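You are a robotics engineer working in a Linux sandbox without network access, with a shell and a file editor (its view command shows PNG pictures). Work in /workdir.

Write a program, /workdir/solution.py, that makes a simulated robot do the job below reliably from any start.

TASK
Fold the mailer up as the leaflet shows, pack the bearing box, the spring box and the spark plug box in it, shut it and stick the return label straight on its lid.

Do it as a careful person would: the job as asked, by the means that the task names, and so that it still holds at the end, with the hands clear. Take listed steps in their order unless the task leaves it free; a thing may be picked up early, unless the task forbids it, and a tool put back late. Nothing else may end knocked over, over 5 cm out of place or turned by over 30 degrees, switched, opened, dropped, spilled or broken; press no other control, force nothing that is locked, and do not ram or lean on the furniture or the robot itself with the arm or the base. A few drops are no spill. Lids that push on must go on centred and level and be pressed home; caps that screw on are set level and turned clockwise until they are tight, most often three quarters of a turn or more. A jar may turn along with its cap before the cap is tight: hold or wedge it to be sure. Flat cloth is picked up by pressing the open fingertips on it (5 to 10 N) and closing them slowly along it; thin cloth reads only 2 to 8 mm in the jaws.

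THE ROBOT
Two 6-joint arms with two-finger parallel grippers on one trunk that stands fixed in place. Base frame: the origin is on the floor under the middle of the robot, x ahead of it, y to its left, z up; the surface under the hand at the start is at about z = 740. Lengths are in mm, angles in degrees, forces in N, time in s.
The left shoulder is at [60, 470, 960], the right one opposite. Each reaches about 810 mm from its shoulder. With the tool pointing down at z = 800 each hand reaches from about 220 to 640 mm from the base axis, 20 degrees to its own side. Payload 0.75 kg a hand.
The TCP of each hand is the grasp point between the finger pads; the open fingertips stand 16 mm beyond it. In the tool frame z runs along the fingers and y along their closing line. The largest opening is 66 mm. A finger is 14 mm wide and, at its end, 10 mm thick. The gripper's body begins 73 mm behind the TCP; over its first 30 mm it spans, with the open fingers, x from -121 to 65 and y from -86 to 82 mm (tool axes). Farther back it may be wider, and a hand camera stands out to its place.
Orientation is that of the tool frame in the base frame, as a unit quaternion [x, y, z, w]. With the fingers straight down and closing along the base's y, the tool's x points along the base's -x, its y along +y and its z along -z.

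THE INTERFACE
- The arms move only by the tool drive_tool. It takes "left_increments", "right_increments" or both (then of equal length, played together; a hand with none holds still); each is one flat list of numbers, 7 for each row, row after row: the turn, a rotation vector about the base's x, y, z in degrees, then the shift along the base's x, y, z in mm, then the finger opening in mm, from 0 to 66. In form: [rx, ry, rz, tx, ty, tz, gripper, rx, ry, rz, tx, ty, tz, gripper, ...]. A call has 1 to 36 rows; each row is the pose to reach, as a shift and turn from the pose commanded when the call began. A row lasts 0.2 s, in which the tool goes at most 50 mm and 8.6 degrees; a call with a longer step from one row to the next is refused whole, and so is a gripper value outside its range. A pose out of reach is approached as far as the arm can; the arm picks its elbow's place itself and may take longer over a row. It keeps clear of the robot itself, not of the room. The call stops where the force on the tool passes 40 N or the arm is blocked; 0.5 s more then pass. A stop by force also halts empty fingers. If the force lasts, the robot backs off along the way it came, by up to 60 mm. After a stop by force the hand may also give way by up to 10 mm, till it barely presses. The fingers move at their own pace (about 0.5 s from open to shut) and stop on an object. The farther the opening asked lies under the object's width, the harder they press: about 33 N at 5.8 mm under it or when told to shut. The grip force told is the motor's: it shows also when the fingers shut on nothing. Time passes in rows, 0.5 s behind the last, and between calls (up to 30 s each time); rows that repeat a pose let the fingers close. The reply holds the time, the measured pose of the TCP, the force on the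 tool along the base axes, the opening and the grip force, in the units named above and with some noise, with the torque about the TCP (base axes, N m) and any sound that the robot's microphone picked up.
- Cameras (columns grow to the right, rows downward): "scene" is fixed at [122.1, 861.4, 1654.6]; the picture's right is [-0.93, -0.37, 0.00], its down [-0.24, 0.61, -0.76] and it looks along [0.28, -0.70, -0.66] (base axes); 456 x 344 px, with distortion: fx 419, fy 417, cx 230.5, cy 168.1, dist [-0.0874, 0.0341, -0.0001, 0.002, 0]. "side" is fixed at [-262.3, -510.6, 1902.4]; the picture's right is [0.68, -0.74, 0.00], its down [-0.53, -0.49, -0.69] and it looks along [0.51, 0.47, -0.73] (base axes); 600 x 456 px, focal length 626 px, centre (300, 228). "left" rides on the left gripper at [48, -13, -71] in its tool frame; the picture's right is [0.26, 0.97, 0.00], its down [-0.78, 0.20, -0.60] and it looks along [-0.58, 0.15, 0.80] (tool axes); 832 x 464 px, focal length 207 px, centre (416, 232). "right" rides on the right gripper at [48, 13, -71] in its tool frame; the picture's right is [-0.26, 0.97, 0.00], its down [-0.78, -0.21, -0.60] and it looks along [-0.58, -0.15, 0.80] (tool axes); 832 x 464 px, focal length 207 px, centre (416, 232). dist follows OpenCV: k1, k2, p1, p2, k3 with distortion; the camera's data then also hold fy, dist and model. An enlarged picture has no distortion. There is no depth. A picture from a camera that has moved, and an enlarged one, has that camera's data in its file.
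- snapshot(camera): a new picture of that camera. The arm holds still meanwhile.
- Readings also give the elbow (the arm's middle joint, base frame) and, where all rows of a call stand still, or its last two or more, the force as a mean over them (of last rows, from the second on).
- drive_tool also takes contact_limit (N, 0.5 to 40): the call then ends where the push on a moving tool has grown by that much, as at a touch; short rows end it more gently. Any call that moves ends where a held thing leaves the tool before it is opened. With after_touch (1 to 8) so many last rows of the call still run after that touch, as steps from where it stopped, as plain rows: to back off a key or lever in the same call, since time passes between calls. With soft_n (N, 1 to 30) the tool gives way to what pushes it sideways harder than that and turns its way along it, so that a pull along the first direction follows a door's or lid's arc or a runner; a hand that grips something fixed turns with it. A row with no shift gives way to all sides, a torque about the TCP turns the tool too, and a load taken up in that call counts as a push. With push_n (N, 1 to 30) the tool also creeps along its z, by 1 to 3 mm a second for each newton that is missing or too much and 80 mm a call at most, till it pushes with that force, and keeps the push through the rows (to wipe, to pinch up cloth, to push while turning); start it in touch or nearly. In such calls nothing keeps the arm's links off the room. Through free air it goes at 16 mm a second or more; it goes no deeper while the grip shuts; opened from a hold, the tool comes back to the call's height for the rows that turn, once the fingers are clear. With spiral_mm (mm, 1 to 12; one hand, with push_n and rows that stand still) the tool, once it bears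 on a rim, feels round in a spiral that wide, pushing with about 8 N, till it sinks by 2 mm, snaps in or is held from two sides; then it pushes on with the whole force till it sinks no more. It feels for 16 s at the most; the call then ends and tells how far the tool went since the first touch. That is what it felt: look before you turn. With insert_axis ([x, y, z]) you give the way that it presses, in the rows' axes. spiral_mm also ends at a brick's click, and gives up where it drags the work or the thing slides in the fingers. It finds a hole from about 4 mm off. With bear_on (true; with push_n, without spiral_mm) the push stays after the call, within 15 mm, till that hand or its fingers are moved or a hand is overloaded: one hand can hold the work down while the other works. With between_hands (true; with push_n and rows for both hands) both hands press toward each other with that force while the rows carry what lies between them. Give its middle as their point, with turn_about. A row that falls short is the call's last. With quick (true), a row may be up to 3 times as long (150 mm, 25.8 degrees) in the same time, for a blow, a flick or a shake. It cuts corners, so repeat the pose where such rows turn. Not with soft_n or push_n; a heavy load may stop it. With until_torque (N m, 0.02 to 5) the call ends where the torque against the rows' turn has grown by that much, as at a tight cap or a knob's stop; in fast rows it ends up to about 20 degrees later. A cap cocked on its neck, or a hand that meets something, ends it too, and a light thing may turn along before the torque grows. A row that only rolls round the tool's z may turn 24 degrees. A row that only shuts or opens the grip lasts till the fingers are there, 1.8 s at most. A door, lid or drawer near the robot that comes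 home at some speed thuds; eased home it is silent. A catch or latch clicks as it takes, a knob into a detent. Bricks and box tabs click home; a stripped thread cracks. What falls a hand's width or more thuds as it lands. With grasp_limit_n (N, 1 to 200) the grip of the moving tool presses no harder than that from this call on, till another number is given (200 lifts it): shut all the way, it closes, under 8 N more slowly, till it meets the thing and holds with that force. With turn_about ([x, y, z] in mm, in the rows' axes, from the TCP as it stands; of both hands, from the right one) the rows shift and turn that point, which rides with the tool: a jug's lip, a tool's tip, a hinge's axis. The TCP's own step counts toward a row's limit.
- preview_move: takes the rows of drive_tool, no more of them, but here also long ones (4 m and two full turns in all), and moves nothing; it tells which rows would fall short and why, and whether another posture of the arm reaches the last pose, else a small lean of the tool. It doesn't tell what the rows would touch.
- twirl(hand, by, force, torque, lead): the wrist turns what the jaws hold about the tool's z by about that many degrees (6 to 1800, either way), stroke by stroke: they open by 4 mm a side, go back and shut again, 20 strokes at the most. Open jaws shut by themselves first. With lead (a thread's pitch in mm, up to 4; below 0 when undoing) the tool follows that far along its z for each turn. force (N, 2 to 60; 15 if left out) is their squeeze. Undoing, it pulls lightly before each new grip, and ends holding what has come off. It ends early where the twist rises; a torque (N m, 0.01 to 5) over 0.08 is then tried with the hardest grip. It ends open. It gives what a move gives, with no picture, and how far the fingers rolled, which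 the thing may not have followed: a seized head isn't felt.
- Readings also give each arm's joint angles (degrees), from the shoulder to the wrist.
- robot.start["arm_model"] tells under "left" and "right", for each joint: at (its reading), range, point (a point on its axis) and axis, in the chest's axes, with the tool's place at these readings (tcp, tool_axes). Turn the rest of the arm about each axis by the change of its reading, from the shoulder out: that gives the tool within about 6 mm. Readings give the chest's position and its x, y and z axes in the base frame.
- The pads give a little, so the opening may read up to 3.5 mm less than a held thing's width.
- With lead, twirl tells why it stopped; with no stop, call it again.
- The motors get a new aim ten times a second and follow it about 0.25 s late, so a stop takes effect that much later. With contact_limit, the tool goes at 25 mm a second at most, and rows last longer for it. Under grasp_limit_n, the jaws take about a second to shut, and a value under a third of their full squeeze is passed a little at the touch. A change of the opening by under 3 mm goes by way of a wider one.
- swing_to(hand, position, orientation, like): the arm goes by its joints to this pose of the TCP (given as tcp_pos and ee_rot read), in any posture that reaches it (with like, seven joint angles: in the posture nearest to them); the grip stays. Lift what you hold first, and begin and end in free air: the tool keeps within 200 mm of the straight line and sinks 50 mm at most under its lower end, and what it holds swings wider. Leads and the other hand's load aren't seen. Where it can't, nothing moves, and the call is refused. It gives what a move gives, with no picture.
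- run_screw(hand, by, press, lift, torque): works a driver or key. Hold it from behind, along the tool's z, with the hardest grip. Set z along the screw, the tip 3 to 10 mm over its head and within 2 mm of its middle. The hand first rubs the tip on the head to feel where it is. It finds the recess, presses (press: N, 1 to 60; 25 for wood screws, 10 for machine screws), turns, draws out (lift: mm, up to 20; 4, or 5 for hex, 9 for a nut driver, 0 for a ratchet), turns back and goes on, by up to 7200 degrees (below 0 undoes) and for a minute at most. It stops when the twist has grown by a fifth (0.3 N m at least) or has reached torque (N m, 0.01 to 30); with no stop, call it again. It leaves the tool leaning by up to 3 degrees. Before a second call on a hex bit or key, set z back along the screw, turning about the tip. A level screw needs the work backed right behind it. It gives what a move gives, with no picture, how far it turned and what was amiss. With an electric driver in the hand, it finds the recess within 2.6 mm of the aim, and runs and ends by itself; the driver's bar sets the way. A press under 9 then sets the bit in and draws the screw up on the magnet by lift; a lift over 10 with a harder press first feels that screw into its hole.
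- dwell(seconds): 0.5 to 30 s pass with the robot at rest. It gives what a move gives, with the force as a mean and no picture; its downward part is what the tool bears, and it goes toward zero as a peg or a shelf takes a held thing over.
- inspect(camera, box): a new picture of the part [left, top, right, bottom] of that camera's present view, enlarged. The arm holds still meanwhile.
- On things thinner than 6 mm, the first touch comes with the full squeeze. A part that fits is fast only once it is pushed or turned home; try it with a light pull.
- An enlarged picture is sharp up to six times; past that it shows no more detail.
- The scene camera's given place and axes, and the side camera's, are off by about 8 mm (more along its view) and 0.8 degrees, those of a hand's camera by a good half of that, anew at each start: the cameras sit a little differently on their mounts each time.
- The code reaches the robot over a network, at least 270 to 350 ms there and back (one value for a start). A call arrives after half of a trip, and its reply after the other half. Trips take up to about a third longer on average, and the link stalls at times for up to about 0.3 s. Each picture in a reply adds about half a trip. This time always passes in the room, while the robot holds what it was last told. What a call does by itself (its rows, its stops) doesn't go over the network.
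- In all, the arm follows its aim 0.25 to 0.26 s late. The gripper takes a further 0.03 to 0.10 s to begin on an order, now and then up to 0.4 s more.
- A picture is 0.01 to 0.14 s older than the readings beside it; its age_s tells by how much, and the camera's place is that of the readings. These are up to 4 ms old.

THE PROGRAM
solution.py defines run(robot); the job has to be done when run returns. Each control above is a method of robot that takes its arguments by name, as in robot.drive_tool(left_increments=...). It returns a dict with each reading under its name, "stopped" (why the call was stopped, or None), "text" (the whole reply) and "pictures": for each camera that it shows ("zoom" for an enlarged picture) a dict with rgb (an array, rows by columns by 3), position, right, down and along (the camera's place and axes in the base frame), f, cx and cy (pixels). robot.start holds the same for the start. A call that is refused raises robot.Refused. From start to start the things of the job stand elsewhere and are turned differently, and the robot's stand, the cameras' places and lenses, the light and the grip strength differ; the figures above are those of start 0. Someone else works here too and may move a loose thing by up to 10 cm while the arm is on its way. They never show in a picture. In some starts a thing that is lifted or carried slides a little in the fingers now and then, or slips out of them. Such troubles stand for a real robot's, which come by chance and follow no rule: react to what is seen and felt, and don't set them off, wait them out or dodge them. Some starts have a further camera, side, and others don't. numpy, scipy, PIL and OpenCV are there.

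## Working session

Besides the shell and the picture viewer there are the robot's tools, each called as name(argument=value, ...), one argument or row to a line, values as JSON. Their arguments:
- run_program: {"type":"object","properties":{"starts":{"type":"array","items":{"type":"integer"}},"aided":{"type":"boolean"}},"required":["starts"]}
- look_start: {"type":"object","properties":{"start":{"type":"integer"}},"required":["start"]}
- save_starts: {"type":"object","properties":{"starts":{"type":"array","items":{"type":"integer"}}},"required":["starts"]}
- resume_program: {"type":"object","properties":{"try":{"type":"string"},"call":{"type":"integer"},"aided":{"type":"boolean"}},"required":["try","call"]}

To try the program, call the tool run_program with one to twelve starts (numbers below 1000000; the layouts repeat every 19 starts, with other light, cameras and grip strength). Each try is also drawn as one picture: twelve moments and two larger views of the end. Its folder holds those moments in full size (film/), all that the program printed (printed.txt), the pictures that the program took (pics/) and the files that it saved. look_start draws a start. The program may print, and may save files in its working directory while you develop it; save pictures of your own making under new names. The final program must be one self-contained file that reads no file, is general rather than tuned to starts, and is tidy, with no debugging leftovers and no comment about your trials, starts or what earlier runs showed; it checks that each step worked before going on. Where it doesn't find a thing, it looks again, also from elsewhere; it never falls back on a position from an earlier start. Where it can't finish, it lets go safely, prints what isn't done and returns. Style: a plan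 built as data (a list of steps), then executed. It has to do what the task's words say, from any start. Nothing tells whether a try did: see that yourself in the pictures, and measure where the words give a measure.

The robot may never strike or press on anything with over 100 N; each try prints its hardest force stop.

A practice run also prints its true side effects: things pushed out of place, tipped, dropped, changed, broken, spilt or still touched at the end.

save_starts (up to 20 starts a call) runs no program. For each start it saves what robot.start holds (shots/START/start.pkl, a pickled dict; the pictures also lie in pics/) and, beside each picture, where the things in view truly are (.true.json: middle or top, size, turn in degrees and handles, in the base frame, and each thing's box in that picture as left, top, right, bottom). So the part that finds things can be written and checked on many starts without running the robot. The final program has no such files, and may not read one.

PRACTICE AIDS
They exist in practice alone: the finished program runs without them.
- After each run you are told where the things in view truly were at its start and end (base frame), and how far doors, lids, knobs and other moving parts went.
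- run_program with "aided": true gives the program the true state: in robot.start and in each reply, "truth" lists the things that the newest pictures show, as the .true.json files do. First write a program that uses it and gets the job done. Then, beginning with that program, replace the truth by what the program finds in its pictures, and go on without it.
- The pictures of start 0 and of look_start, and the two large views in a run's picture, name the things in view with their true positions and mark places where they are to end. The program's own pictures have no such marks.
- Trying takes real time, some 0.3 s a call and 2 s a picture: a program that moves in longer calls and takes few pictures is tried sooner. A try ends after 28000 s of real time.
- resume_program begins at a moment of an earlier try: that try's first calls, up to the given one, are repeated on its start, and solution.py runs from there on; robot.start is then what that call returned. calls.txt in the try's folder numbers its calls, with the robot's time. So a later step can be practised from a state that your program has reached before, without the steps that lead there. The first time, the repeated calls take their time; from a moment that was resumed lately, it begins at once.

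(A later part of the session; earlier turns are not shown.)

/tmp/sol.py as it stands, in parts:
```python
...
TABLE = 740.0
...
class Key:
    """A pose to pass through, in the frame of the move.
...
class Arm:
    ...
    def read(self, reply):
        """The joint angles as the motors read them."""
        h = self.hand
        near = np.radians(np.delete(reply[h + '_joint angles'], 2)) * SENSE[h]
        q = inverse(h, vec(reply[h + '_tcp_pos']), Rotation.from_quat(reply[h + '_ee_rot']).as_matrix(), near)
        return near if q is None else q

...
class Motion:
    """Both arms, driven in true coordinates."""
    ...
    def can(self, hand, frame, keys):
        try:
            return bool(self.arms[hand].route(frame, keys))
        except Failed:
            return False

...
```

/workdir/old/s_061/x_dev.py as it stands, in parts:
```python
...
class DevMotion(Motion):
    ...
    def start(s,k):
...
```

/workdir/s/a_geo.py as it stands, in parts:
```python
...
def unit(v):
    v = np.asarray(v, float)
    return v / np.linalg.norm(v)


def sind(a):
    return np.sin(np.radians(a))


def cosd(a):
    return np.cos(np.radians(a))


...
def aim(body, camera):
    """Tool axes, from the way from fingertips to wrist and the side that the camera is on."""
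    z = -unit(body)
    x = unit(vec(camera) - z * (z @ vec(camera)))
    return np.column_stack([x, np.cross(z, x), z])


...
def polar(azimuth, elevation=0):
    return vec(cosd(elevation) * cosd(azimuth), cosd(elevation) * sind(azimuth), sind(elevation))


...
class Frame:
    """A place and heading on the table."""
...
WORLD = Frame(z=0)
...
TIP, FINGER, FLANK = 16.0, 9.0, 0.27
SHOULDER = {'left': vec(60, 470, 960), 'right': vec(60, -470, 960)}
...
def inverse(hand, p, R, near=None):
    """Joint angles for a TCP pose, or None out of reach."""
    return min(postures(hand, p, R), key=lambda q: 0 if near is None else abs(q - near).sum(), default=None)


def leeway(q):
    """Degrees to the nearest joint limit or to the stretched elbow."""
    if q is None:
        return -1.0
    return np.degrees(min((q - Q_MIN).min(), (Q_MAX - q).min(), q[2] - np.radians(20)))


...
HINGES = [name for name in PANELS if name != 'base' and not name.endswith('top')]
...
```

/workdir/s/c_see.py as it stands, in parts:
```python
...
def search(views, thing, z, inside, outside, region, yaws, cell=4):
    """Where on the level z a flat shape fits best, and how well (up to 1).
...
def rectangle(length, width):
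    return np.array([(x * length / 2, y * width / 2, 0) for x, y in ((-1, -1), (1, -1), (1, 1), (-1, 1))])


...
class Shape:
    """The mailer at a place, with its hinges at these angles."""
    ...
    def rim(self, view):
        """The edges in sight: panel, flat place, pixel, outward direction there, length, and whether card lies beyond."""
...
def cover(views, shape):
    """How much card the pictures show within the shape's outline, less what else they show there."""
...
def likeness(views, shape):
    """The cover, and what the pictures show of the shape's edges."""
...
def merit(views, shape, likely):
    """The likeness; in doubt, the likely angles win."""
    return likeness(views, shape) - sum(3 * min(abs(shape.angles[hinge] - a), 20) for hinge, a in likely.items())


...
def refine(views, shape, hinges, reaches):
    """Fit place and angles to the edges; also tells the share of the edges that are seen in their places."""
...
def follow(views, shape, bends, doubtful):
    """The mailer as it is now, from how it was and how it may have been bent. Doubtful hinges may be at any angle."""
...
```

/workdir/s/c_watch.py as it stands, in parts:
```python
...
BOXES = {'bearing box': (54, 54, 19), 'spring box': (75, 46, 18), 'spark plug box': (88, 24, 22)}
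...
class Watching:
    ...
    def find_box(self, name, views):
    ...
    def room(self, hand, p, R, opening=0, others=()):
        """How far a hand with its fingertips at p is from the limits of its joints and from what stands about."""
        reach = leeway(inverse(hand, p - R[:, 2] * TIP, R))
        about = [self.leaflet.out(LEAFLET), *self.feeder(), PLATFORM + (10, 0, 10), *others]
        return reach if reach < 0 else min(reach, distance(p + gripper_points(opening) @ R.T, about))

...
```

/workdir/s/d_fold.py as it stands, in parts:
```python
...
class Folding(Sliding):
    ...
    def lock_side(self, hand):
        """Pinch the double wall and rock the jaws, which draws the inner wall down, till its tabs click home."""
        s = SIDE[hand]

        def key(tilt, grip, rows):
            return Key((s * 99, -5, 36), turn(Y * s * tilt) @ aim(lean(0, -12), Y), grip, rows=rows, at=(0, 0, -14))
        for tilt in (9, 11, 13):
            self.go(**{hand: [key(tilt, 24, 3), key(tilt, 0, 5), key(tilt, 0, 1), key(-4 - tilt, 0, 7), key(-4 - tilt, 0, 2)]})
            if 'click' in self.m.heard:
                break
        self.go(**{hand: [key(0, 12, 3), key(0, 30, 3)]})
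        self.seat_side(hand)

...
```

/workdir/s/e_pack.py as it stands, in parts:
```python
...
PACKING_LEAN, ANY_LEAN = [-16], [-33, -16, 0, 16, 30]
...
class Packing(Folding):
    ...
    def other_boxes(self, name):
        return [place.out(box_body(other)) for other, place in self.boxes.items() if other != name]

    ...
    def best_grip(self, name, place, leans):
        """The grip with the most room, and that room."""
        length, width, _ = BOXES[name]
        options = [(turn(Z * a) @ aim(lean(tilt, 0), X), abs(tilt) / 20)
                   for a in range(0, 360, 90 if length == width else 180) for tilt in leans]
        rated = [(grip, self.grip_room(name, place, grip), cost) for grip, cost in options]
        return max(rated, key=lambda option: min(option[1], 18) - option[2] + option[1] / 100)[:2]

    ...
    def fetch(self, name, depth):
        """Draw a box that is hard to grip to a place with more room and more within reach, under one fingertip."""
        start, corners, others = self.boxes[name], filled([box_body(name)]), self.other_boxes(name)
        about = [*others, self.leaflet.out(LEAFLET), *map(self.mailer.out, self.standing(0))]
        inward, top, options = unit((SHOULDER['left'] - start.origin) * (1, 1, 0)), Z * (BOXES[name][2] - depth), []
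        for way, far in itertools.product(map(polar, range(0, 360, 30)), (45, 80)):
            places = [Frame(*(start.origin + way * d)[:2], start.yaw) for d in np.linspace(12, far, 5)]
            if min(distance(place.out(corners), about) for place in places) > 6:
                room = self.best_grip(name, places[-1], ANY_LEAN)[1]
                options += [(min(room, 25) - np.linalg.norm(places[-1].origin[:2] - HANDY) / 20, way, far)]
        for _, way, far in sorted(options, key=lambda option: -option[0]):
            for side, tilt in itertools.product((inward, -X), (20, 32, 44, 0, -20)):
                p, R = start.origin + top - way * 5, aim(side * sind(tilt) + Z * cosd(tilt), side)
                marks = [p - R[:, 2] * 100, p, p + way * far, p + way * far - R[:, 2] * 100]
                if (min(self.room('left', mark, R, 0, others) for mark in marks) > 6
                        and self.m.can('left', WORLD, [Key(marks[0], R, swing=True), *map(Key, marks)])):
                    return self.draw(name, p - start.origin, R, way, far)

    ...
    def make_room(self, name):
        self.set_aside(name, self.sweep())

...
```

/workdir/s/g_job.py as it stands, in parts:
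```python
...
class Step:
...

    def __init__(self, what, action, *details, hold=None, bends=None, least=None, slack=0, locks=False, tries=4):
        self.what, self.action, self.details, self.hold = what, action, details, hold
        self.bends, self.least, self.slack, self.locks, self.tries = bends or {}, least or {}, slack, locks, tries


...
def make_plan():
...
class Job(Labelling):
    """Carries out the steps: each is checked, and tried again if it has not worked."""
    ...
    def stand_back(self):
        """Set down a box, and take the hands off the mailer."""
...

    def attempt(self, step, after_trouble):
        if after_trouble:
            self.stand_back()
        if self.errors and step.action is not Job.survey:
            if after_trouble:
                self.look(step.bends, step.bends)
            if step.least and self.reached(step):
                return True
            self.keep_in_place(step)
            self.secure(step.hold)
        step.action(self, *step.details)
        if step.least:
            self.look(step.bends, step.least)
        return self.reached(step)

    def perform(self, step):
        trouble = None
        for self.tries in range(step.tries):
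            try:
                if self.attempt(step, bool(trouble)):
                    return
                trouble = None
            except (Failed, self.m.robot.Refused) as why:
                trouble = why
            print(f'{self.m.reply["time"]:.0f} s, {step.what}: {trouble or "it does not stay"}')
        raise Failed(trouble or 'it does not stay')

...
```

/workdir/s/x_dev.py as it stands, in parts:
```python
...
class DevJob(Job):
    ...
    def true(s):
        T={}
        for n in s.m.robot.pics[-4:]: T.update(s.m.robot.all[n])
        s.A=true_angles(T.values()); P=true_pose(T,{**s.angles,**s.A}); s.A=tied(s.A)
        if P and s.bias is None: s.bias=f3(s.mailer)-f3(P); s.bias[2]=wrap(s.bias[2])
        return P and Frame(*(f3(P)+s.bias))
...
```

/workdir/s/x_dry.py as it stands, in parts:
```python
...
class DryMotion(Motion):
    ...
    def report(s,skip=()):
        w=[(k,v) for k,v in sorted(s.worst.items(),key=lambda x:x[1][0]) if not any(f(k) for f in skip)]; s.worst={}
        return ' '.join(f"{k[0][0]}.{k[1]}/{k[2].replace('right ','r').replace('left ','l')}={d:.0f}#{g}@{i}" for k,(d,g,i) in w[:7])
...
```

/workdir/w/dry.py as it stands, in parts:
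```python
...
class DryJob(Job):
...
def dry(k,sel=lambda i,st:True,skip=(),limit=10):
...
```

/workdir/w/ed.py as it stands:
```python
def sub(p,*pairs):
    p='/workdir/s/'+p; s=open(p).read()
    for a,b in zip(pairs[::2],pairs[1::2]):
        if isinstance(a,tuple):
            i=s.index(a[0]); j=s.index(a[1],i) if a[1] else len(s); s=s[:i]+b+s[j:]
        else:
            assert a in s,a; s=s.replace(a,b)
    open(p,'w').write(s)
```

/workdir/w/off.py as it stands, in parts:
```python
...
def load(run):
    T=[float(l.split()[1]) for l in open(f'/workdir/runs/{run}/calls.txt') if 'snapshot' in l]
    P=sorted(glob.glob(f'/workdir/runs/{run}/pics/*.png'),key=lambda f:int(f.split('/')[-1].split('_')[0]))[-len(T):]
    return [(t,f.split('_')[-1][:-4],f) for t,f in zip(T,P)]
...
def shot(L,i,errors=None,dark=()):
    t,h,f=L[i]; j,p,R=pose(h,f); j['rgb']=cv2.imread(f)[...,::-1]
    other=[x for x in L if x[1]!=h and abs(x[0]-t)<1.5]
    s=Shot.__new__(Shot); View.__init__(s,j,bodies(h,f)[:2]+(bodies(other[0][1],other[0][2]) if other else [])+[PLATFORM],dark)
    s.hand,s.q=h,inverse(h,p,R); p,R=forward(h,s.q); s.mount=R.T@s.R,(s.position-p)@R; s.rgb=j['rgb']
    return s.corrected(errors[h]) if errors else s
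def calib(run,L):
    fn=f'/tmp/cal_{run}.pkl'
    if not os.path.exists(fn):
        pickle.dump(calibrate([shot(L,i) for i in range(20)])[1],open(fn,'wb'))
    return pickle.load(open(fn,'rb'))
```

View /workdir/runs/087_start166/film.png

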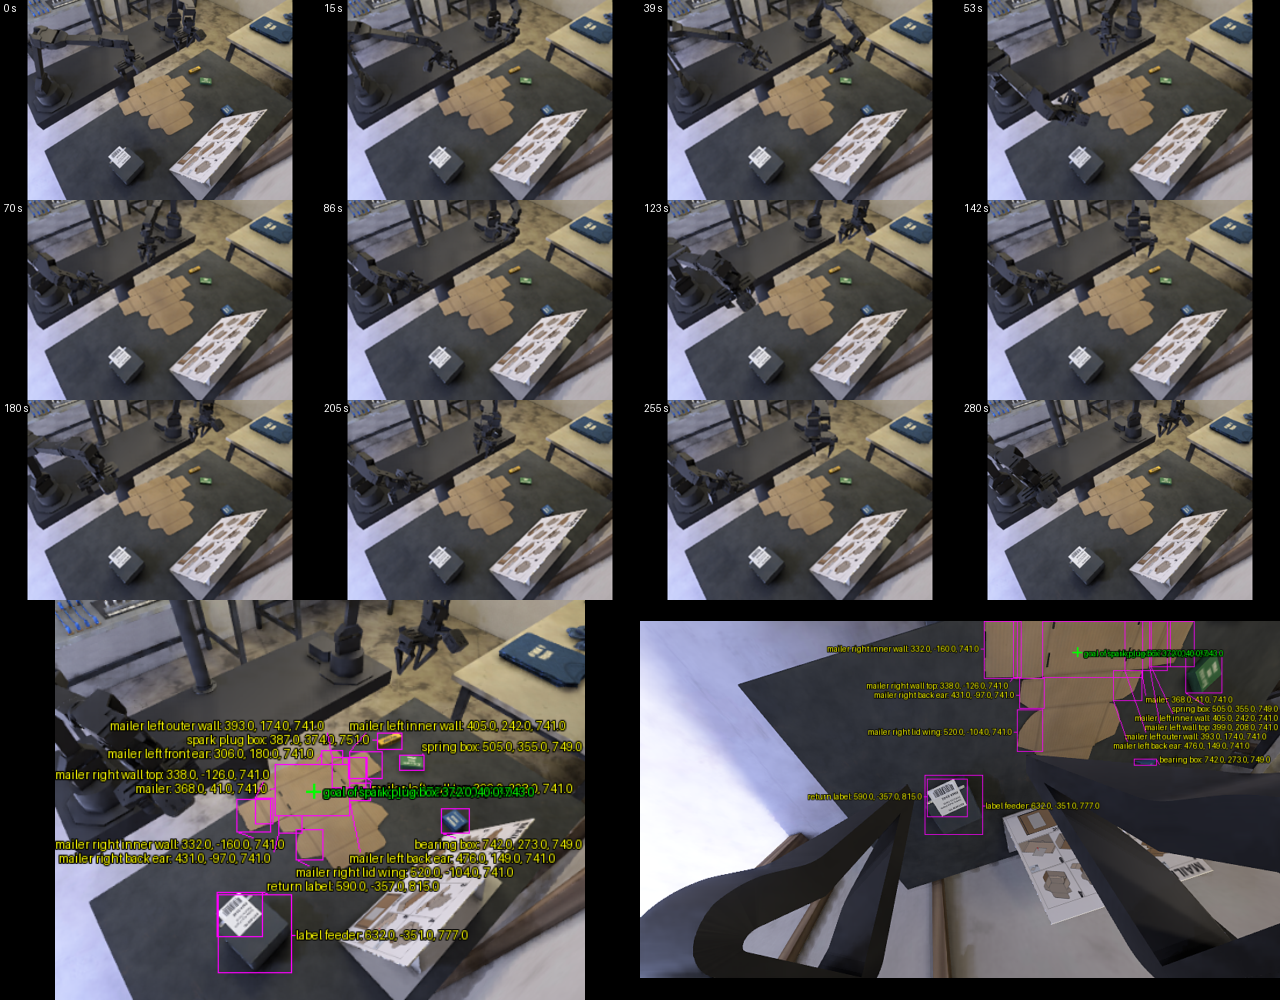

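```bash
cd /workdir; python3 - <<'E'
import json,glob
for d in sorted(glob.glob('shots/*'),key=lambda s:int(s.split('/')[1])):
    f=glob.glob(d+'/**/*scene*.true.json',recursive=True)
    if not f: continue
    T=json.load(open(f[0])); T=T if isinstance(T,list) else T.get('things',T)
    print(d,[(t['name'][:8],[round(v) for v in t['centre'][:2]],t.get('yaw')) for t in T if t['name'] in('bearing box','spring box','spark plug box') or 'leaf' in t['name']])
E
cat w/dry.py | head -50; sed -n 95,200p s/a_geo.py
```

```text
shots/0 [('bearing ', [595, 392], -48.0), ('spring b', [424, 280], 48.0), ('spark pl', [605, 232], 101.0)]
shots/1 [('bearing ', [428, 274], -46.0), ('spring b', [553, 358], 2.0), ('spark pl', [565, 244], 173.0)]
shots/2 [('bearing ', [541, 364], -149.0), ('spring b', [575, 189], -44.0), ('spark pl', [460, 235], 104.0)]
shots/3 [('bearing ', [438, 456], -156.0), ('spring b', [596, 275], 117.0), ('spark pl', [418, 329], -141.0)]
shots/4 [('bearing ', [511, 381], 169.0), ('spring b', [602, 274], -28.0), ('spark pl', [310, 335], -79.0)]
shots/5 [('bearing ', [551, 372], -24.0), ('spring b', [332, 302], 6.0), ('spark pl', [670, 286], -102.0)]
shots/6 [('bearing ', [527, 413], 84.0), ('spring b', [377, 371], 9.0), ('spark pl', [436, 281], -114.0)]
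shots/7 [('bearing ', [378, 350], 80.0), ('spring b', [603, 205], -155.0), ('spark pl', [318, 221], 16.0)]
shots/8 [('bearing ', [405, 373], -7.0), ('spring b', [446, 529], 155.0), ('spark pl', [294, 346], 39.0)]
shots/9 [('bearing ', [337, 500], 116.0), ('spring b', [511, 237], -91.0), ('spark pl', [479, 423], 7.0)]
shots/10 [('bearing ', [501, 156], 104.0), ('spring b', [437, 379], 136.0), ('spark pl', [444, 259], 20.0)]
shots/11 [('bearing ', [331, 279], 108.0), ('spring b', [352, 372], -70.0), ('spark pl', [444, 228], 161.0)]
shots/12 [('bearing ', [303, 391], -157.0), ('spring b', [586, 172], 45.0), ('spark pl', [491, 305], 15.0)]
shots/13 [('bearing ', [503, 439], 165.0), ('spring b', [468, 249], -161.0), ('spark pl', [594, 366], -113.0)]
shots/14 [('bearing ', [742, 273], -8.0), ('spring b', [505, 355], -138.0), ('spark pl', [387, 374], 79.0)]
shots/15 [('bearing ', [290, 376], 149.0), ('spring b', [511, 294], -65.0), ('spark pl', [377, 242], 160.0)]
shots/16 [('bearing ', [463, 213], 100.0), ('spring b', [658, 266], 122.0), ('spark pl', [309, 340], -133.0)]
shots/17 [('bearing ', [294, 352], 91.0), ('spring b', [506, 366], 135.0), ('spark pl', [387, 300], -41.0)]
shots/18 [('bearing ', [305, 370], -114.0), ('spring b', [391, 259], -121.0), ('spark pl', [497, 241], 178.0)]
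import glob
for f in sorted(glob.glob('/workdir/s/[a-w]_*.py'))+['/workdir/s/x_dry.py']: exec(open(f).read())
LEAF={0:(801,41,-91),1:(760,136,-84),2:(787,62,-83),4:(832,39,-92),7:(800,83,-92),9:(768,13,-86),10:(761,61,-86),11:(688,77,-86),12:(796,25,-88),13:(761,181,-86),16:(791,-37,-82),5:(860,55,-94),14:(866,1,-88),15:(790,60,-90)}
_k=Flap.key
def _key(s,a,*x,**k):
    r=_k(s,a,*x,**k); r.a={'back' if 'wing' in s.panel else s.panel:a}; return r
Flap.key=_key
def _wrap(cls,name,f):
    g=getattr(cls,name)
    def w(s,*x,**k):
        r=g(s,*x,**k); r.a=f(*x); return r
    setattr(cls,name,w)
_wrap(Folding,'bear',lambda p,a,*x:dict(a))
_wrap(Folding,'side_key',lambda h,o,t,i,*x:{f'{h} outer':o,f'{h} top':t,f'{h} inner':i})
_wrap(Shutting,'tuck_key',lambda l,t,*x:{'lid':l,'tuck':t})
_wrap(Shutting,'lid_key',lambda l,*x:{'lid':l,'tuck':90})
RES={'lift the lid end':{'back':5.5},'raise the back wall':{'back':42},'lift the front edge':{'front':11},'raise the front wall':{'front':50},'fold the back wall up':{'back':84},'fold the front wall up':{'front':86},
 'stand the back wall upright':{'back':88},'crease the tuck':{'tuck':50},'shut the lid':{'lid':90,'tuck':90}}
for h in HANDS: RES.update({f'fold the {h} front ear in':{f'{h} front ear':92},f'fold the {h} back ear in':{f'{h} back ear':92,'back':78},f'raise the {h} side':{},f'lift the {h} side flap':{f'{h} top':5,f'{h} inner':11},f'roll the {h} side over and lock it':{f'{h} {n}':90 for n in('outer','top','inner')},f'fold the {h} wing in':{f'{h} wing':93}})
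class DryJob(Job):
    TRIES=1
    def __init__(s,k):
        Job.__init__(s,DryMotion()); s.m.job=s; T=layout(k); F=lambda n,z=TABLE:Frame(*T[n]['centre'][:2],T[n]['yaw'],z)
        s.mailer=F('mailer'); s.label=F('return label',815); s.boxes={n:F(n) for n in BOXES}; s.leaflet=Frame(*LEAF.get(k,(765,60,-90))).moved(y=-96); s.live={}; s.busy=None; s.drags=0; s.moved=0
    def shoot(s,*h): s.m.time+=1+len(h)*.5; return []
    def track(s,b,d):
        s.angles.update(b); s.live={}; return True
    def sight(s,n,p,k): s.first=False; return p
    def find_label(s,v): pass
    def check_mailer(s,v): pass
    def grips(s,n): return True
    def survey(s): s.errors=True
    def sight_label(s,v,*a): return None if v is s.views else np.zeros(3)
    def draw(s,n,p,R,way,far):
        s.busy=n; b=s.boxes[n]; print('draw',n,way,far); s.first=True; Job.draw(s,n,p,R,way,far); s.boxes[n]=Frame(*(b.origin+way*far)[:2],b.yaw); s.busy=None
    def drag(s,g): s.drags+=1; Job.drag(s,g)
    def pick(s,n,l): s.busy=n; s.first=True; s.moved+=len(l)>1; return Job.pick(s,n,l)
    def go(s,frame=None,*a,**k): s.last=frame; Job.go(s,frame,*a,**k)
    def find_box(s,n,v):
        if not s.first and s.last is not WORLD: s.boxes[n]=s.last or s.mailer.moved(SLOTS[n][0],4,90); s.busy=None
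        s.first=False; return 1
def measure(v,n,b,p): return p,1
def dry(k,sel=lambda i,st:True,skip=(),limit=10):
    j=DryJob(k)
    for i,st in enumerate(make_plan()):
        if i==0: j.errors=True; continue
        st.tries=1; j.step=st; j.m.limit=limit if sel(i,st) else -99; t=j.m.time
        try: j.perform(st)
        except Failed as e: print(k,i,'FAILED',st.what,e); return j
        r=j.m.report(skip)

WORLD = Frame(z=0)


# ---------------------------------------------------------------- the arms

TIP, FINGER, FLANK = 16.0, 9.0, 0.27
SHOULDER = {'left': vec(60, 470, 960), 'right': vec(60, -470, 960)}
SENSE = {'left': vec(-1, 1, 1, -1, 1, -1), 'right': np.ones(6)}
UPPER_ARM, FOREARM, HAND = vec(59.55, 0, 300), 300.0, 199.8
Q_MIN = np.radians([-175, -104, 2, -175, -105, -175])
Q_MAX = np.radians([175, 70, 178, 175, 126, 175])
STIFFNESS = vec(180, 260, 500, 70, 280, 10)


def about_y(a):
    c, s = np.cos(a), np.sin(a)
    return np.array([[c, 0, s], [0, 1, 0], [-s, 0, c]])


def about_z(a):
    c, s = np.cos(a), np.sin(a)
    return np.array([[c, -s, 0], [s, c, 0], [0, 0, 1]])


def chain(hand, q):
    """TCP, tool axes, and a point and the direction of each joint's axis."""
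    R0 = about_z(q[0])
    R1 = R0 @ about_y(q[1])
    R2 = R1 @ about_y(q[2])
    R3 = R2 @ about_z(q[3])
    R4 = R3 @ about_y(q[4])
    R = R4 @ about_z(q[5])
    shoulder = SHOULDER[hand]
    elbow = shoulder + R1 @ UPPER_ARM
    wrist = elbow + R2[:, 2] * FOREARM
    points = np.array([shoulder, shoulder, elbow, wrist, wrist, wrist])
    axes = np.array([Z, R0[:, 1], R0[:, 1], R2[:, 2], R3[:, 1], R4[:, 2]])
    return wrist + R[:, 2] * HAND, R, points, axes


def forward(hand, q):
    return chain(hand, q)[:2]


def postures(hand, p, R):
    """The joint angles for a TCP pose with the wrist either way, the more natural first; none out of reach."""
    w = p - R[:, 2] * HAND - SHOULDER[hand]
    upper, crook = np.linalg.norm(UPPER_ARM), np.arctan2(UPPER_ARM[0], UPPER_ARM[2])
    c = (w @ w - upper ** 2 - FOREARM ** 2) / (2 * upper * FOREARM)
    if abs(c) > 1:
        return []
    waist, bend = np.arctan2(w[1], w[0]), np.arccos(c)
    shoulder = (np.arctan2(np.hypot(w[0], w[1]), w[2]) - crook
                - np.arctan2(FOREARM * np.sin(bend), upper + FOREARM * c))
    W = (about_z(waist) @ about_y(shoulder + bend + crook)).T @ R
    options = [vec(waist, shoulder, bend + crook, np.arctan2(s * W[1, 2], s * W[0, 2]),
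                   s * np.arccos(np.clip(W[2, 2], -1, 1)), np.arctan2(s * W[2, 1], -s * W[2, 0]))
               for s in (1, -1)]
    return sorted(options, key=lambda q: abs(q[3]) + 0.3 * abs(q[5]) + 9 * (leeway(q) < 5))


def inverse(hand, p, R, near=None):
    """Joint angles for a TCP pose, or None out of reach."""
    return min(postures(hand, p, R), key=lambda q: 0 if near is None else abs(q - near).sum(), default=None)


def leeway(q):
    """Degrees to the nearest joint limit or to the stretched elbow."""
    if q is None:
        return -1.0
    return np.degrees(min((q - Q_MIN).min(), (Q_MAX - q).min(), q[2] - np.radians(20)))


def droop(hand, q):
    """How far the joints sag under the arm's weight, and how far they trail for friction."""
    _, R, points, axes = chain(hand, q)
    shoulder, elbow, wrist = points[[0, 2, 3]]
    torque = np.zeros(6)
    for mass, centre, joint in ((0.79, shoulder + (elbow - shoulder) * 0.85, 1),
                                (0.32, elbow + (wrist - elbow) * 0.35, 2),
                                (0.41, elbow + (wrist - elbow) * 0.85, 3),
                                (0.115, wrist + R[:, 2] * 47, 4),
                                (0.65, wrist + R[:, 2] * 95 - R[:, 0] * 12, 5)):
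        arm = centre - points[:joint + 1]
        torque[:joint + 1] += (axes[:joint + 1, 1] * arm[:, 0] - axes[:joint + 1, 0] * arm[:, 1]) * mass * 0.00981
    sag = torque * vec(0, 0.18, 0.125, 1, 0.6, 2.8)
    play = vec(0.17, 0.43, 0.3, 0.25, 0.33, 0.2) + abs(torque) * vec(0, 0.095, 0.04, 0, 0, 0)
    return np.radians(sag), np.radians(play)


def give(hand, q, force):
    """How far beyond their place the joints are aimed for the fingertips to push with this force."""
    p, R, points, axes = chain(hand, q)
    return np.cross(axes, (p + R[:, 2] * TIP - points) / 1000) @ force / STIFFNESS


def block(x, y, z):
    return np.array(list(itertools.product(x, y, z)), float)


def gripper_parts(opening):
    """The corners of the gripper's convex parts, in tool axes from between the fingertips."""
    parts = []
    for s in (1, -1):
        parts.append(np.vstack([block((-w, w), (s * (opening / 2 + a), s * (opening / 2 + b)), [-d])
```

save_starts(
  starts=[166],
)

```text
shots/166: start.pkl, pics/000_scene.true.json, pics/000_right.true.json, pics/000_left.true.json, pics/000_side.true.json
```

```bash
cd /workdir; cat > /tmp/t1.py <<'E'
exec(open('/workdir/w/off.py').read())
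np.set_printoptions(precision=1,suppress=True,linewidth=200)
import sys
for run in sys.argv[1:]:
    L=load(run); E=calib(run,L); views=[shot(L,i,E) for i in range(20)]
    leaf,score=search(views,'paper',TABLE,[rectangle(420,16)+Y*8],[rectangle(480,40)-Y*4],((520,900),(-250,350)),range(-112,-67,2))
    j=Job(Motion.__new__(Motion))
    for n in BOXES: j.find_box(n,views)
    print(run,leaf.origin,leaf.yaw,score,{n:(b.origin[:2].round(1),round(b.yaw,1)) for n,b in j.boxes.items()})
    pickle.dump((leaf.origin,leaf.yaw,{n:(b.origin,b.yaw) for n,b in j.boxes.items()}),open(f'/tmp/{run}.pkl','wb'))
E
ls runs/085_start147/pics | wc -l; time python3 /tmp/t1.py 087_start166 085_start147
```

```text
374
087_start166 [772.  -6. 740.] -88 0.7511582970619202 {'bearing box': (array([749.4, 268.6]), np.float64(-7.4)), 'spring box': (array([513.3, 350.5]), np.float64(42.8)), 'spark plug box': (array([395.1, 370.8]), np.float64(80.9))}
085_start147 [772.  -2. 740.] -88 0.8097774386405945 {'bearing box': (array([748.6, 271. ]), np.float64(-7.9)), 'spring box': (array([512.7, 351.9]), np.float64(42.9)), 'spark plug box': (array([393.4, 371.7]), np.float64(80.2))}
real	0m24.772s
user	0m26.067s
sys	0m0.843s
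```

```bash
cd /workdir; cat > /tmp/t2.py <<'E'
exec(open('/workdir/w/dry.py').read())
import pickle,sys
np.set_printoptions(precision=1,suppress=True,linewidth=200)
for run in ('087_start166','085_start147'):
    o,yaw,B=pickle.load(open(f'/tmp/{run}.pkl','rb'))
    j=DryJob(14); j.leaflet=Frame(*o[:2],yaw); j.boxes={n:Frame(*p[:2],y) for n,(p,y) in B.items()}; j.errors=True
    name='bearing box'; start=j.boxes[name]; others=j.other_boxes(name)
    print(run,'best grip',j.best_grip(name,start,ANY_LEAN)[1])
    inward=unit((SHOULDER['left'] - start.origin) * (1, 1, 0)); top=Z*(19+1.5)
    for wa in (150,180):
      way=polar(wa)
      for side,sn in ((inward,'in'),(-X,'-X')):
        for tilt in (20,32,38,44,50,56):
            p,R=start.origin+top-way*5, aim(side * sind(tilt) + Z * cosd(tilt), side)
            marks=[p - R[:, 2] * 100, p, p + way * 80, p + way * 80 - R[:, 2] * 100]
            print(wa,sn,tilt,[round(leeway(inverse('left',m-R[:,2]*TIP,R)),1) for m in marks],[round(j.room('left',m,R,0,others),1) for m in marks], j.m.can('left', WORLD, [Key(marks[0], R, swing=True), *map(Key, marks)]))
E
python3 /tmp/t2.py | sed 's/np.float64//g'; sed -n 200,235p s/a_geo.py
```

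```text
087_start166 best grip -1
150 in 20 [-1.0, -1.0, (10.7), (26.8)] [-1.0, -1.0, (10.7), (26.8)] False
150 in 32 [(20.5), -1.0, (17.8), (36.0)] [(20.5), -1.0, (17.8), (36.0)] False
150 in 38 [(25.1), (1.0), (19.6), (38.5)] [(25.1), (1.0), (19.6), (38.5)] True
150 in 44 [(27.6), (5.0), (20.5), (39.5)] [(27.6), (5.0), (20.5), (39.5)] True
150 in 50 [(28.6), (7.0), (20.6), (39.3)] [(28.6), (7.0), (18.5), (39.3)] False
150 in 56 [(28.3), (7.6), (19.8), (37.7)] [(28.3), (7.6), (7.4), (37.7)] True
150 -X 20 [-1.0, -1.0, (9.9), (25.8)] [-1.0, -1.0, (9.9), (25.8)] False
150 -X 32 [(18.1), -1.0, (17.0), (34.8)] [(18.1), -1.0, (17.0), (34.8)] False
150 -X 38 [(22.8), (-2.2), (18.7), (37.1)] [(22.8), (-2.2), (18.7), (37.1)] False
150 -X 44 [(25.4), (2.7), (19.5), (38.0)] [(25.4), (2.7), (19.5), (38.0)] True
150 -X 50 [(26.3), (4.8), (19.5), (37.7)] [(26.3), (4.8), (19.5), (37.7)] True
150 -X 56 [(25.9), (5.5), (18.8), (36.2)] [(25.9), (5.5), (14.7), (36.2)] True
180 in 20 [-1.0, -1.0, (10.4), (26.6)] [-1.0, -1.0, (10.4), (26.6)] False
180 in 32 [(20.5), -1.0, (17.6), (35.9)] [(20.5), -1.0, (17.6), (35.9)] False
180 in 38 [(25.1), (1.0), (19.5), (38.3)] [(25.1), (1.0), (19.5), (38.3)] True
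180 in 44 [(27.6), (5.1), (20.4), (39.4)] [(27.6), (5.1), (20.4), (39.4)] True
180 in 50 [(28.7), (7.0), (20.4), (39.2)] [(28.7), (7.0), (20.4), (39.2)] False
180 in 56 [(28.3), (7.6), (19.7), (37.6)] [(28.3), (7.6), (17.7), (37.6)] True
180 -X 20 [-1.0, -1.0, (9.2), (25.1)] [-1.0, -1.0, (9.2), (25.1)] False
180 -X 32 [(18.2), -1.0, (16.3), (34.0)] [(18.2), -1.0, (16.3), (34.0)] False
180 -X 38 [(22.9), (-2.0), (18.0), (36.2)] [(22.9), (-2.0), (18.0), (36.2)] False
180 -X 44 [(25.4), (2.8), (18.9), (37.1)] [(25.4), (2.8), (18.9), (37.1)] True
180 -X 50 [(26.4), (4.9), (18.9), (36.8)] [(26.4), (4.9), (18.9), (36.8)] True
180 -X 56 [(26.0), (5.6), (18.1), (35.2)] [(26.0), (5.6), (18.1), (35.2)] True
085_start147 best grip -1
150 in 20 [-1.0, -1.0, (11.0), (27.1)] [-1.0, -1.0, (11.0), (27.1)] False
150 in 32 [(20.8), -1.0, (18.1), (36.3)] [(20.8), -1.0, (18.1), (36.3)] False
150 in 38 [(25.3), (1.6), (19.9), (38.7)] [(25.3), (1.6), (19.9), (38.7)] True
150 in 44 [(27.9), (5.4), (20.7), (39.7)] [(27.9), (5.4), (20.7), (39.7)] True
150 in 50 [(28.9), (7.3), (20.7), (39.5)] [(28.9), (7.3), (18.0), (39.5)] False
150 in 56 [(28.4), (7.9), (20.0), (37.9)] [(28.4), (7.9), (6.9), (37.9)] True
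150 -X 20 [-1.0, -1.0, (10.3), (26.2)] [-1.0, -1.0, (10.3), (26.2)] False
150 -X 32 [(18.6), -1.0, (17.2), (35.1)] [(18.6), -1.0, (17.2), (35.1)] False
150 -X 38 [(23.2), (-1.3), (19.0), (37.3)] [(23.2), (-1.3), (19.0), (37.3)] False
150 -X 44 [(25.7), (3.2), (19.8), (38.3)] [(25.7), (3.2), (19.8), (38.3)] True
150 -X 50 [(26.6), (5.2), (19.8), (38.0)] [(26.6), (5.2), (19.8), (38.0)] True
150 -X 56 [(26.2), (5.9), (19.0), (36.4)] [(26.2), (5.9), (13.9), (36.4)] True
180 in 20 [-1.0, -1.0, (10.8), (26.9)] [-1.0, -1.0, (10.8), (26.9)] False
180 in 32 [(20.8), -1.0, (17.9), (36.1)] [(20.8), -1.0, (17.9), (36.1)] False
180 in 38 [(25.4), (1.6), (19.7), (38.5)] [(25.4), (1.6), (19.7), (38.5)] True
180 in 44 [(27.9), (5.5), (20.6), (39.6)] [(27.9), (5.5), (20.6), (39.6)] True
180 in 50 [(28.9), (7.3), (20.6), (39.4)] [(28.9), (7.3), (20.6), (39.4)] False
180 in 56 [(28.5), (7.9), (19.9), (37.8)] [(28.5), (7.9), (17.0), (37.8)] True
180 -X 20 [-1.0, -1.0, (9.6), (25.5)] [-1.0, -1.0, (9.6), (25.5)] False
180 -X 32 [(18.6), -1.0, (16.6), (34.3)] [(18.6), -1.0, (16.6), (34.3)] False
180 -X 38 [(23.2), (-1.2), (18.3), (36.5)] [(23.2), (-1.2), (18.3), (36.5)] False
180 -X 44 [(25.7), (3.3), (19.1), (37.4)] [(25.7), (3.3), (19.1), (37.4)] True
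180 -X 50 [(26.7), (5.3), (19.1), (37.0)] [(26.7), (5.3), (19.1), (37.0)] True
180 -X 56 [(26.3), (5.9), (18.3), (35.4)] [(26.3), (5.9), (18.3), (35.4)] True
        parts.append(np.vstack([block((-w, w), (s * (opening / 2 + a), s * (opening / 2 + b)), [-d])
                                for d, w, a, b in ((0, 6.5, 0, 9), (30, 16, 0, 17), (66, 28, 4, 28), (89, 28, 4, 28))]))
    return parts + [block((-25, 25), (-86, 86), (-120, -89)), block((25, 68), (-28, 28), (-115, -82)),
                    block((-121, -25), (-25, 25), (-155, -102)), block((-35, 35), (-42, 42), (-240, -120))]


GRIPPER = np.vstack(gripper_parts(30))


def faces(corners):
    return np.unique(ConvexHull(corners).equations.round(5), axis=0)


def distance(points, bodies):
    """How near the points come to these convex bodies, at the least."""
    return min((points @ planes[:, :3].T + planes[:, 3]).max(1).min() for planes in map(faces, bodies))


def filled(parts):
    """Points all over these convex parts."""
    return np.vstack([np.linspace(a, b, int(np.linalg.norm(b - a) / 15) + 2)
                      for part in parts for a, b in itertools.combinations(part, 2)])


@functools.cache
def gripper_points(opening):
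    return filled(gripper_parts(opening))


def gripper_at(hand, q):
    p, R = forward(hand, q)
    return p + (GRIPPER + Z * TIP) @ R.T


def lowest(hand, q):
    corners = gripper_at(hand, q)
```

```bash
cd /workdir; grep -n "def bend_of" -A22 s/a_geo.py; cat > /tmp/t3.py <<'E'
exec(open('/workdir/w/off.py').read())
np.set_printoptions(precision=1,suppress=True,linewidth=200)
def short(A): return ' '.join(f"{''.join(w[0] for w in n.split()) if ' ' in n else n}={a:.0f}" for n,a in A.items() if abs(a)>=1.5)
run='087_start164'; L=load(run); E=calib(run,L)
I=[i for i,x in enumerate(L) if x[0]>1140]; print([(i,L[i][0],L[i][1]) for i in I])
plan=make_plan()
A=dict.fromkeys(HINGES,0.0); A.update({'back':87,'front':89,'left outer':90,'left inner':90,'left front ear':90,'left back ear':90,'right front ear':90,'right back ear':90,'right inner':8})
shape=Shape(Frame(370,16,-91),A)
pairs=[(I[k],I[k+1]) for k in range(len(I)-1) if 0<L[I[k+1]][0]-L[I[k]][0]<9]
for a,b in pairs:
    t=L[a][0]; st=plan[25] if t<1160 else plan[26] if t<1200 else plan[27]
    V=[shot(L,a,E),shot(L,b,E)]
    shape,seen=follow(V,shape,st.bends,st.least)
    print(t,st.what,shape.place.origin,round(shape.place.yaw,1),round(seen,2),short(shape.angles))
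E
time python3 /tmp/t3.py
```

```text
292:def bend_of(name, angles):
293-    """The narrow top of a side wall counts as bent like the inner wall, unless it has an angle of its own."""
294-    return angles.get(name, angles.get(name.replace('top', 'inner'), 0))
295-
296-
297-def fold_up(angles):
298-    """For each panel the rotation and shift from the flat blank, in the mailer's frame."""
299-    placed = {'base': (np.eye(3), np.zeros(3))}
300-    for name, (parent, at, way, _) in PANELS.items():
301-        if parent:
302-            R0, t0 = placed[parent]
303-            R = turn(vec(way[1], -way[0], 0) * bend_of(name, angles))
304-            placed[name] = R0 @ R, t0 + R0 @ (at - R @ at)
305-    return placed
306-
307-
308-def pave(outline, step):
309-    """Points along a flat outline and over its inside."""
310-    rim = [a + (b - a) * t for a, b in zip(outline, np.roll(outline, -1, 0))
311-           for t in np.linspace(0, 1, int(np.linalg.norm(b - a) / step) + 1, endpoint=False)]
312-    low, high, flat = outline.min(0), outline.max(0), outline[:, :2].astype(np.float32)
313-    return np.array(rim + [(x, y, low[2]) for x in np.arange(low[0], high[0], step) for y in np.arange(low[1], high[1], step)
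314-                           if cv2.pointPolygonTest(flat, (float(x), float(y)), False) > 0])
[(96, 1143.8, 'right'), (97, 1150.2, 'right'), (98, 1184.4, 'right'), (99, 1190.7, 'right'), (100, 1237.7, 'right'), (101, 1244.1, 'right'), (102, 1307.0, 'right'), (103, 1313.3, 'right'), (104, 1376.6, 'right'), (105, 1383.0, 'right'), (106, 1447.5, 'right'), (107, 1453.9, 'right')]
1143.8 lift the right side flap [368.   19.8 740. ] -91.2 0.77 front=89 back=89 lo=89 li=90 lfe=90 lbe=90 ri=8 rfe=90 rbe=92
1184.4 raise the right side [368.4  19.6 740. ] -91.2 0.7 front=89 back=89 lo=88 li=90 lfe=90 lbe=90 ro=51 ri=10 rfe=89 rbe=92
1237.7 roll the right side over and lock it [370.4  22.8 740. ] -90.4 0.7 front=88 back=88 lo=86 li=90 lfe=90 lbe=89 ro=89 ri=40 rfe=90 rbe=90
1307.0 roll the right side over and lock it [373.2  25.8 740. ] -90.5 0.74 front=88 back=88 lo=84 li=89 lfe=90 lbe=88 ro=90 ri=39 rfe=90 rbe=90
1376.6 roll the right side over and lock it [372.9  28.1 740. ] -90.3 0.72 front=87 back=87 lo=84 li=89 lfe=89 lbe=88 ro=89 ri=39 rfe=90 rbe=90
1447.5 roll the right side over and lock it [373.  29. 740.] -89.9 0.72 front=88 back=87 lo=84 li=89 lfe=89 lbe=87 ro=89 ri=39 rfe=89 rbe=90
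real	0m24.922s
user	0m25.872s
sys	0m0.288s
```

```bash
cd /workdir; cat > /tmp/t4.py <<'E'
exec(open('/tmp/t3.py').read().split('pairs=')[0])
def overlay(v,shape,sc=3,box=(300,90,560,300)):
    im=cv2.convertScaleAbs(v.rgb[...,::-1],alpha=1.7); im[v.clear==0]//=2; im=cv2.resize(im,None,fx=sc,fy=sc,interpolation=cv2.INTER_CUBIC)
    if shape:
      _,_,uv,_,_,on=shape.rim(v)
      for p,o in zip(uv,on): cv2.circle(im,tuple((((p+.5)*sc-.5)*16).astype(int)),20,(255,0,255) if o else (0,255,0),-1,cv2.LINE_AA,4)
    x0,y0,x1,y1=box
    return im[y0*sc:y1*sc,x0*sc:x1*sc]
A.update({'right outer':51,'right inner':10,'back':89}); shape=Shape(Frame(368.4,19.6,-91.2),A); st=plan[27]
V=[shot(L,100,E),shot(L,101,E)]
bad,seen=follow(V,shape,st.bends,st.least)
good,seen2=refine(V,Shape(shape.place,{**A,**st.bends}),st.bends,(10,7,5,3,2,2))
for s,se in ((bad,seen),(good,seen2)): print(s.place.origin,round(s.place.yaw,1),short(s.angles),round(se,2),round(merit(V,s,st.bends)),round(likeness(V,s)),round(cover(V,s)))
for base in (bad,good):
  print([(a,round(merit(V,Shape(base.place,{**base.angles,'right inner':a}),st.bends))) for a in range(20,95,6)])
ims=[overlay(v,s,2,(330,70,570,290)) for v in V for s in (None,bad,good)]
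cv2.imwrite('/tmp/a.png',np.vstack([np.hstack(ims[:3]),np.hstack(ims[3:])]))
E
time python3 /tmp/t4.py | tail -4
```

```text
[370.4  22.8 740. ] -90.4 front=88 back=88 lo=88 li=90 lfe=90 lbe=90 ro=90 ri=40 rfe=90 rbe=90 0.71 24428 24491 21709
[370.5  22.7 740. ] -90.5 front=88 back=88 lo=90 li=90 lfe=90 lbe=90 ro=89 ri=90 rfe=89 rbe=90 0.73 24407 24414 21716
[(20, 23809), (26, 24192), (32, 24294), (38, 24404), (44, 24397), (50, 24252), (56, 24164), (62, 24209), (68, 24219), (74, 24327), (80, 24344), (86, 24356), (92, 24352)]
[(20, 23815), (26, 24198), (32, 24317), (38, 24427), (44, 24425), (50, 24290), (56, 24202), (62, 24249), (68, 24260), (74, 24374), (80, 24388), (86, 24400), (92, 24399)]
real	0m6.911s
user	0m6.904s
sys	0m0.224s
```

View /tmp/a.png

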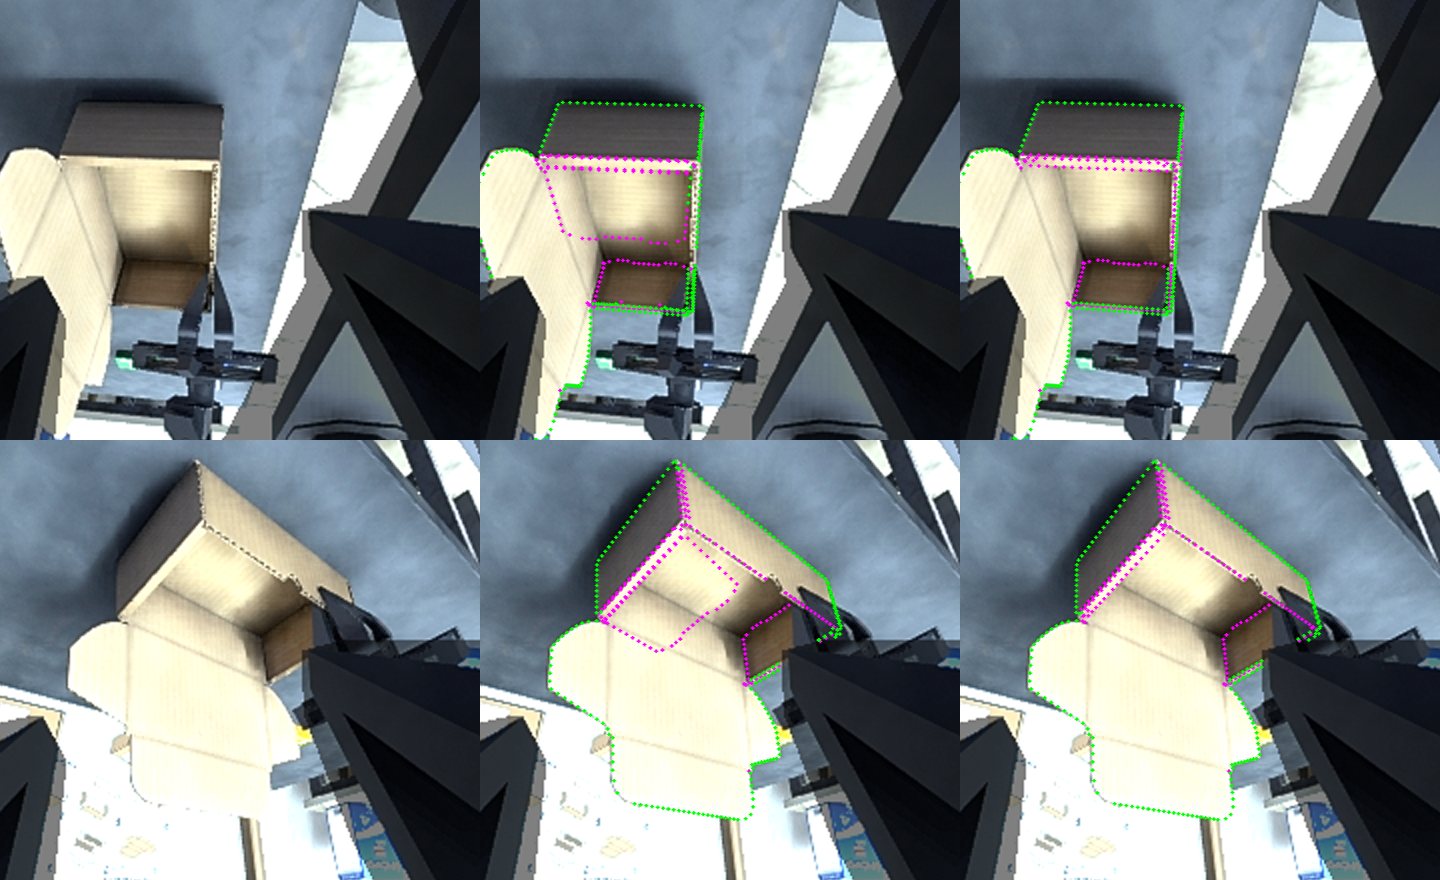

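```bash
cd /workdir; grep -h -i "heard" runs/08[16]_*/log.txt runs/077_*/log.txt 2>/dev/null | sed 's/^ *[0-9.]* *//' | cut -c1-160 | sed 's/[0-9]\+/N/g' | sort | uniq -c | sort -rn | head -20; grep -n -i -B3 -A3 "click" runs/086_start195/log.txt | cut -c1-220 | head -50; awk '$2>1190 && $2<1246' runs/087_start164/calls.txt
```

```text
     72 tN heard: click, click
191-        t1102 l[-217,-7,64] e[0,0,0] g56 F3
192-        t1112 l[-111,-13,50] e[-1,-1,-3] g56 F12 r[42,-57,45] e[-1,-2,0] g2 F18
193-        t1121 l[-95,-3,22] e[-2,1,-1] g30 F5
194:      t1126 heard: click, click
195-        t1126 l[-102,-1,25] e[0,1,2] g17 F14
196-        t1128 l[-98,-2,22] e[1,0,-1] g30 F8
197-        t1134 l[-119,-7,116] e[0,-1,-1] F9
--
223-        t1263 r[215,-7,65] e[-1,0,1] g55 F3
224-        t1272 r[111,-12,50] e[1,-1,-3] g56 F12 l[-42,-56,44] e[0,-2,-1] g2 F18
225-        t1281 r[95,-3,23] e[2,1,0] g30 F4
226:      t1286 heard: click, click
227-        t1286 r[102,-1,26] e[0,1,3] g17 F18
228-        t1288 r[98,-2,22] e[-1,0,0] g30 F9
229-        t1295 r[119,-7,117] e[0,-1,0] F9
376 1190.3 s dwell
377 1190.7 s snapshot
378 1198.7 s drive_tool
379 1200.2 s drive_tool
380 1205.1 s drive_tool
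381 1209.8 s drive_tool
382 1214.6 s dwell
383 1218.2 s drive_tool
384 1223.6 s drive_tool
385 1226.1 s drive_tool
386 1232.5 s drive_tool
387 1236.0 s drive_tool
388 1237.4 s dwell
389 1237.7 s snapshot
390 1242.3 s drive_tool
391 1243.7 s dwell
392 1244.1 s snapshot
```

```bash
cd /workdir; grep -n "locked" s/[a-w]_*.py; python3 - <<'E'
exec(open('w/ed.py').read())
sub('d_fold.py',"""            if 'click' in self.m.heard:
                break
""","""            if 'click' in self.m.heard:
                self.locked[f'{hand} inner'] = 90
                break
""")
sub('e_pack.py',"""        for _, way, far in sorted(options, key=lambda option: -option[0]):
            for side, tilt in itertools.product((inward, -X), (20, 32, 44, 0, -20)):
                p, R = start.origin + top - way * 5, aim(side * sind(tilt) + Z * cosd(tilt), side)
""","""        options.sort(key=lambda option: -option[0])
        for (margin, behind), (_, way, far) in itertools.product(((6, 5), (3, 5), (2, -3)), options):
            for side, tilt in itertools.product((inward, -X), (20, 32, 44, 0, -20)):
                p, R = start.origin + top - way * behind, aim(side * sind(tilt) + Z * cosd(tilt), side)
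""","for mark in marks) > 6\n","for mark in marks) > margin\n")
sub('g_job.py',"locks=False, tries=4)","locks=False, tries=5)",
"""    def perform(self, step):
""","""    def perform(self, step):
        \"\"\"After trouble, and before a fourth try, the hands let go and both cameras look afresh.\"\"\"
""","self.attempt(step, bool(trouble))","self.attempt(step, bool(trouble) or self.tries == 3)",
"""    def attempt(self, step, after_trouble):
        if after_trouble:
            self.stand_back()
        if self.errors and step.action is not Job.survey:
            if after_trouble:
""","""    def attempt(self, step, afresh):
        if afresh:
            self.stand_back()
        if self.errors and step.action is not Job.survey:
            if afresh:
""")
E
cat > /tmp/t5.py <<'E'
exec(open('/workdir/w/dry.py').read())
import pickle,sys
np.set_printoptions(precision=1,suppress=True,linewidth=200)
o,yaw,B=pickle.load(open('/tmp/087_start166.pkl','rb'))
for dx in (0,4,8,12,16):
    j=DryJob(14); j.leaflet=Frame(*o[:2],yaw); j.boxes={n:Frame(p[0]+dx*(n=='bearing box'),p[1],y) for n,(p,y) in B.items()}; j.errors=True; j.m.limit=10; j.step=make_plan()[1]
    try: j.make_room('bearing box'); print(dx,'ok',j.boxes['bearing box'].origin, j.m.report(()))
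    except Failed as e: print(dx,e)
E
time python3 /tmp/t5.py
```

```text
s/c_watch.py:36:        self.held, self.fresh, self.locked, self.loads, self.tries = None, False, {}, {}, 0
s/c_watch.py:130:            self.mailer, self.angles = shape.place, {**shape.angles, **self.locked}
s/e_pack.py:25:        return (abs(self.mailer.into(self.boxes[name].origin)[:2]) < (85, 42)).all() and bool(self.locked)
s/g_job.py:79:            self.locked.update(step.bends)
draw bearing box [0. 1. 0.] 80
draw bearing box [-1.  0.  0.] 80
0 ok [570. 460. 740.] l.joint/limit=6#1@10
draw bearing box [-0.9  0.5  0. ] 80
4 ok [570. 460. 740.] l.joint/limit=4#1@10
draw bearing box [-0.5  0.9  0. ] 80
8 ok [570. 460. 740.] l.joint/limit=3#1@6
draw bearing box [-1.  0.  0.] 80
12 ok [570. 460. 740.] l.joint/limit=4#1@10 l.d405/spring=10#6@18
draw bearing box [-1.  0.  0.] 80
16 ok [570. 460. 740.] l.joint/limit=3#1@6 l.d405/spring=10#6@18
real	0m19.685s
user	0m19.665s
sys	0m0.228s
```

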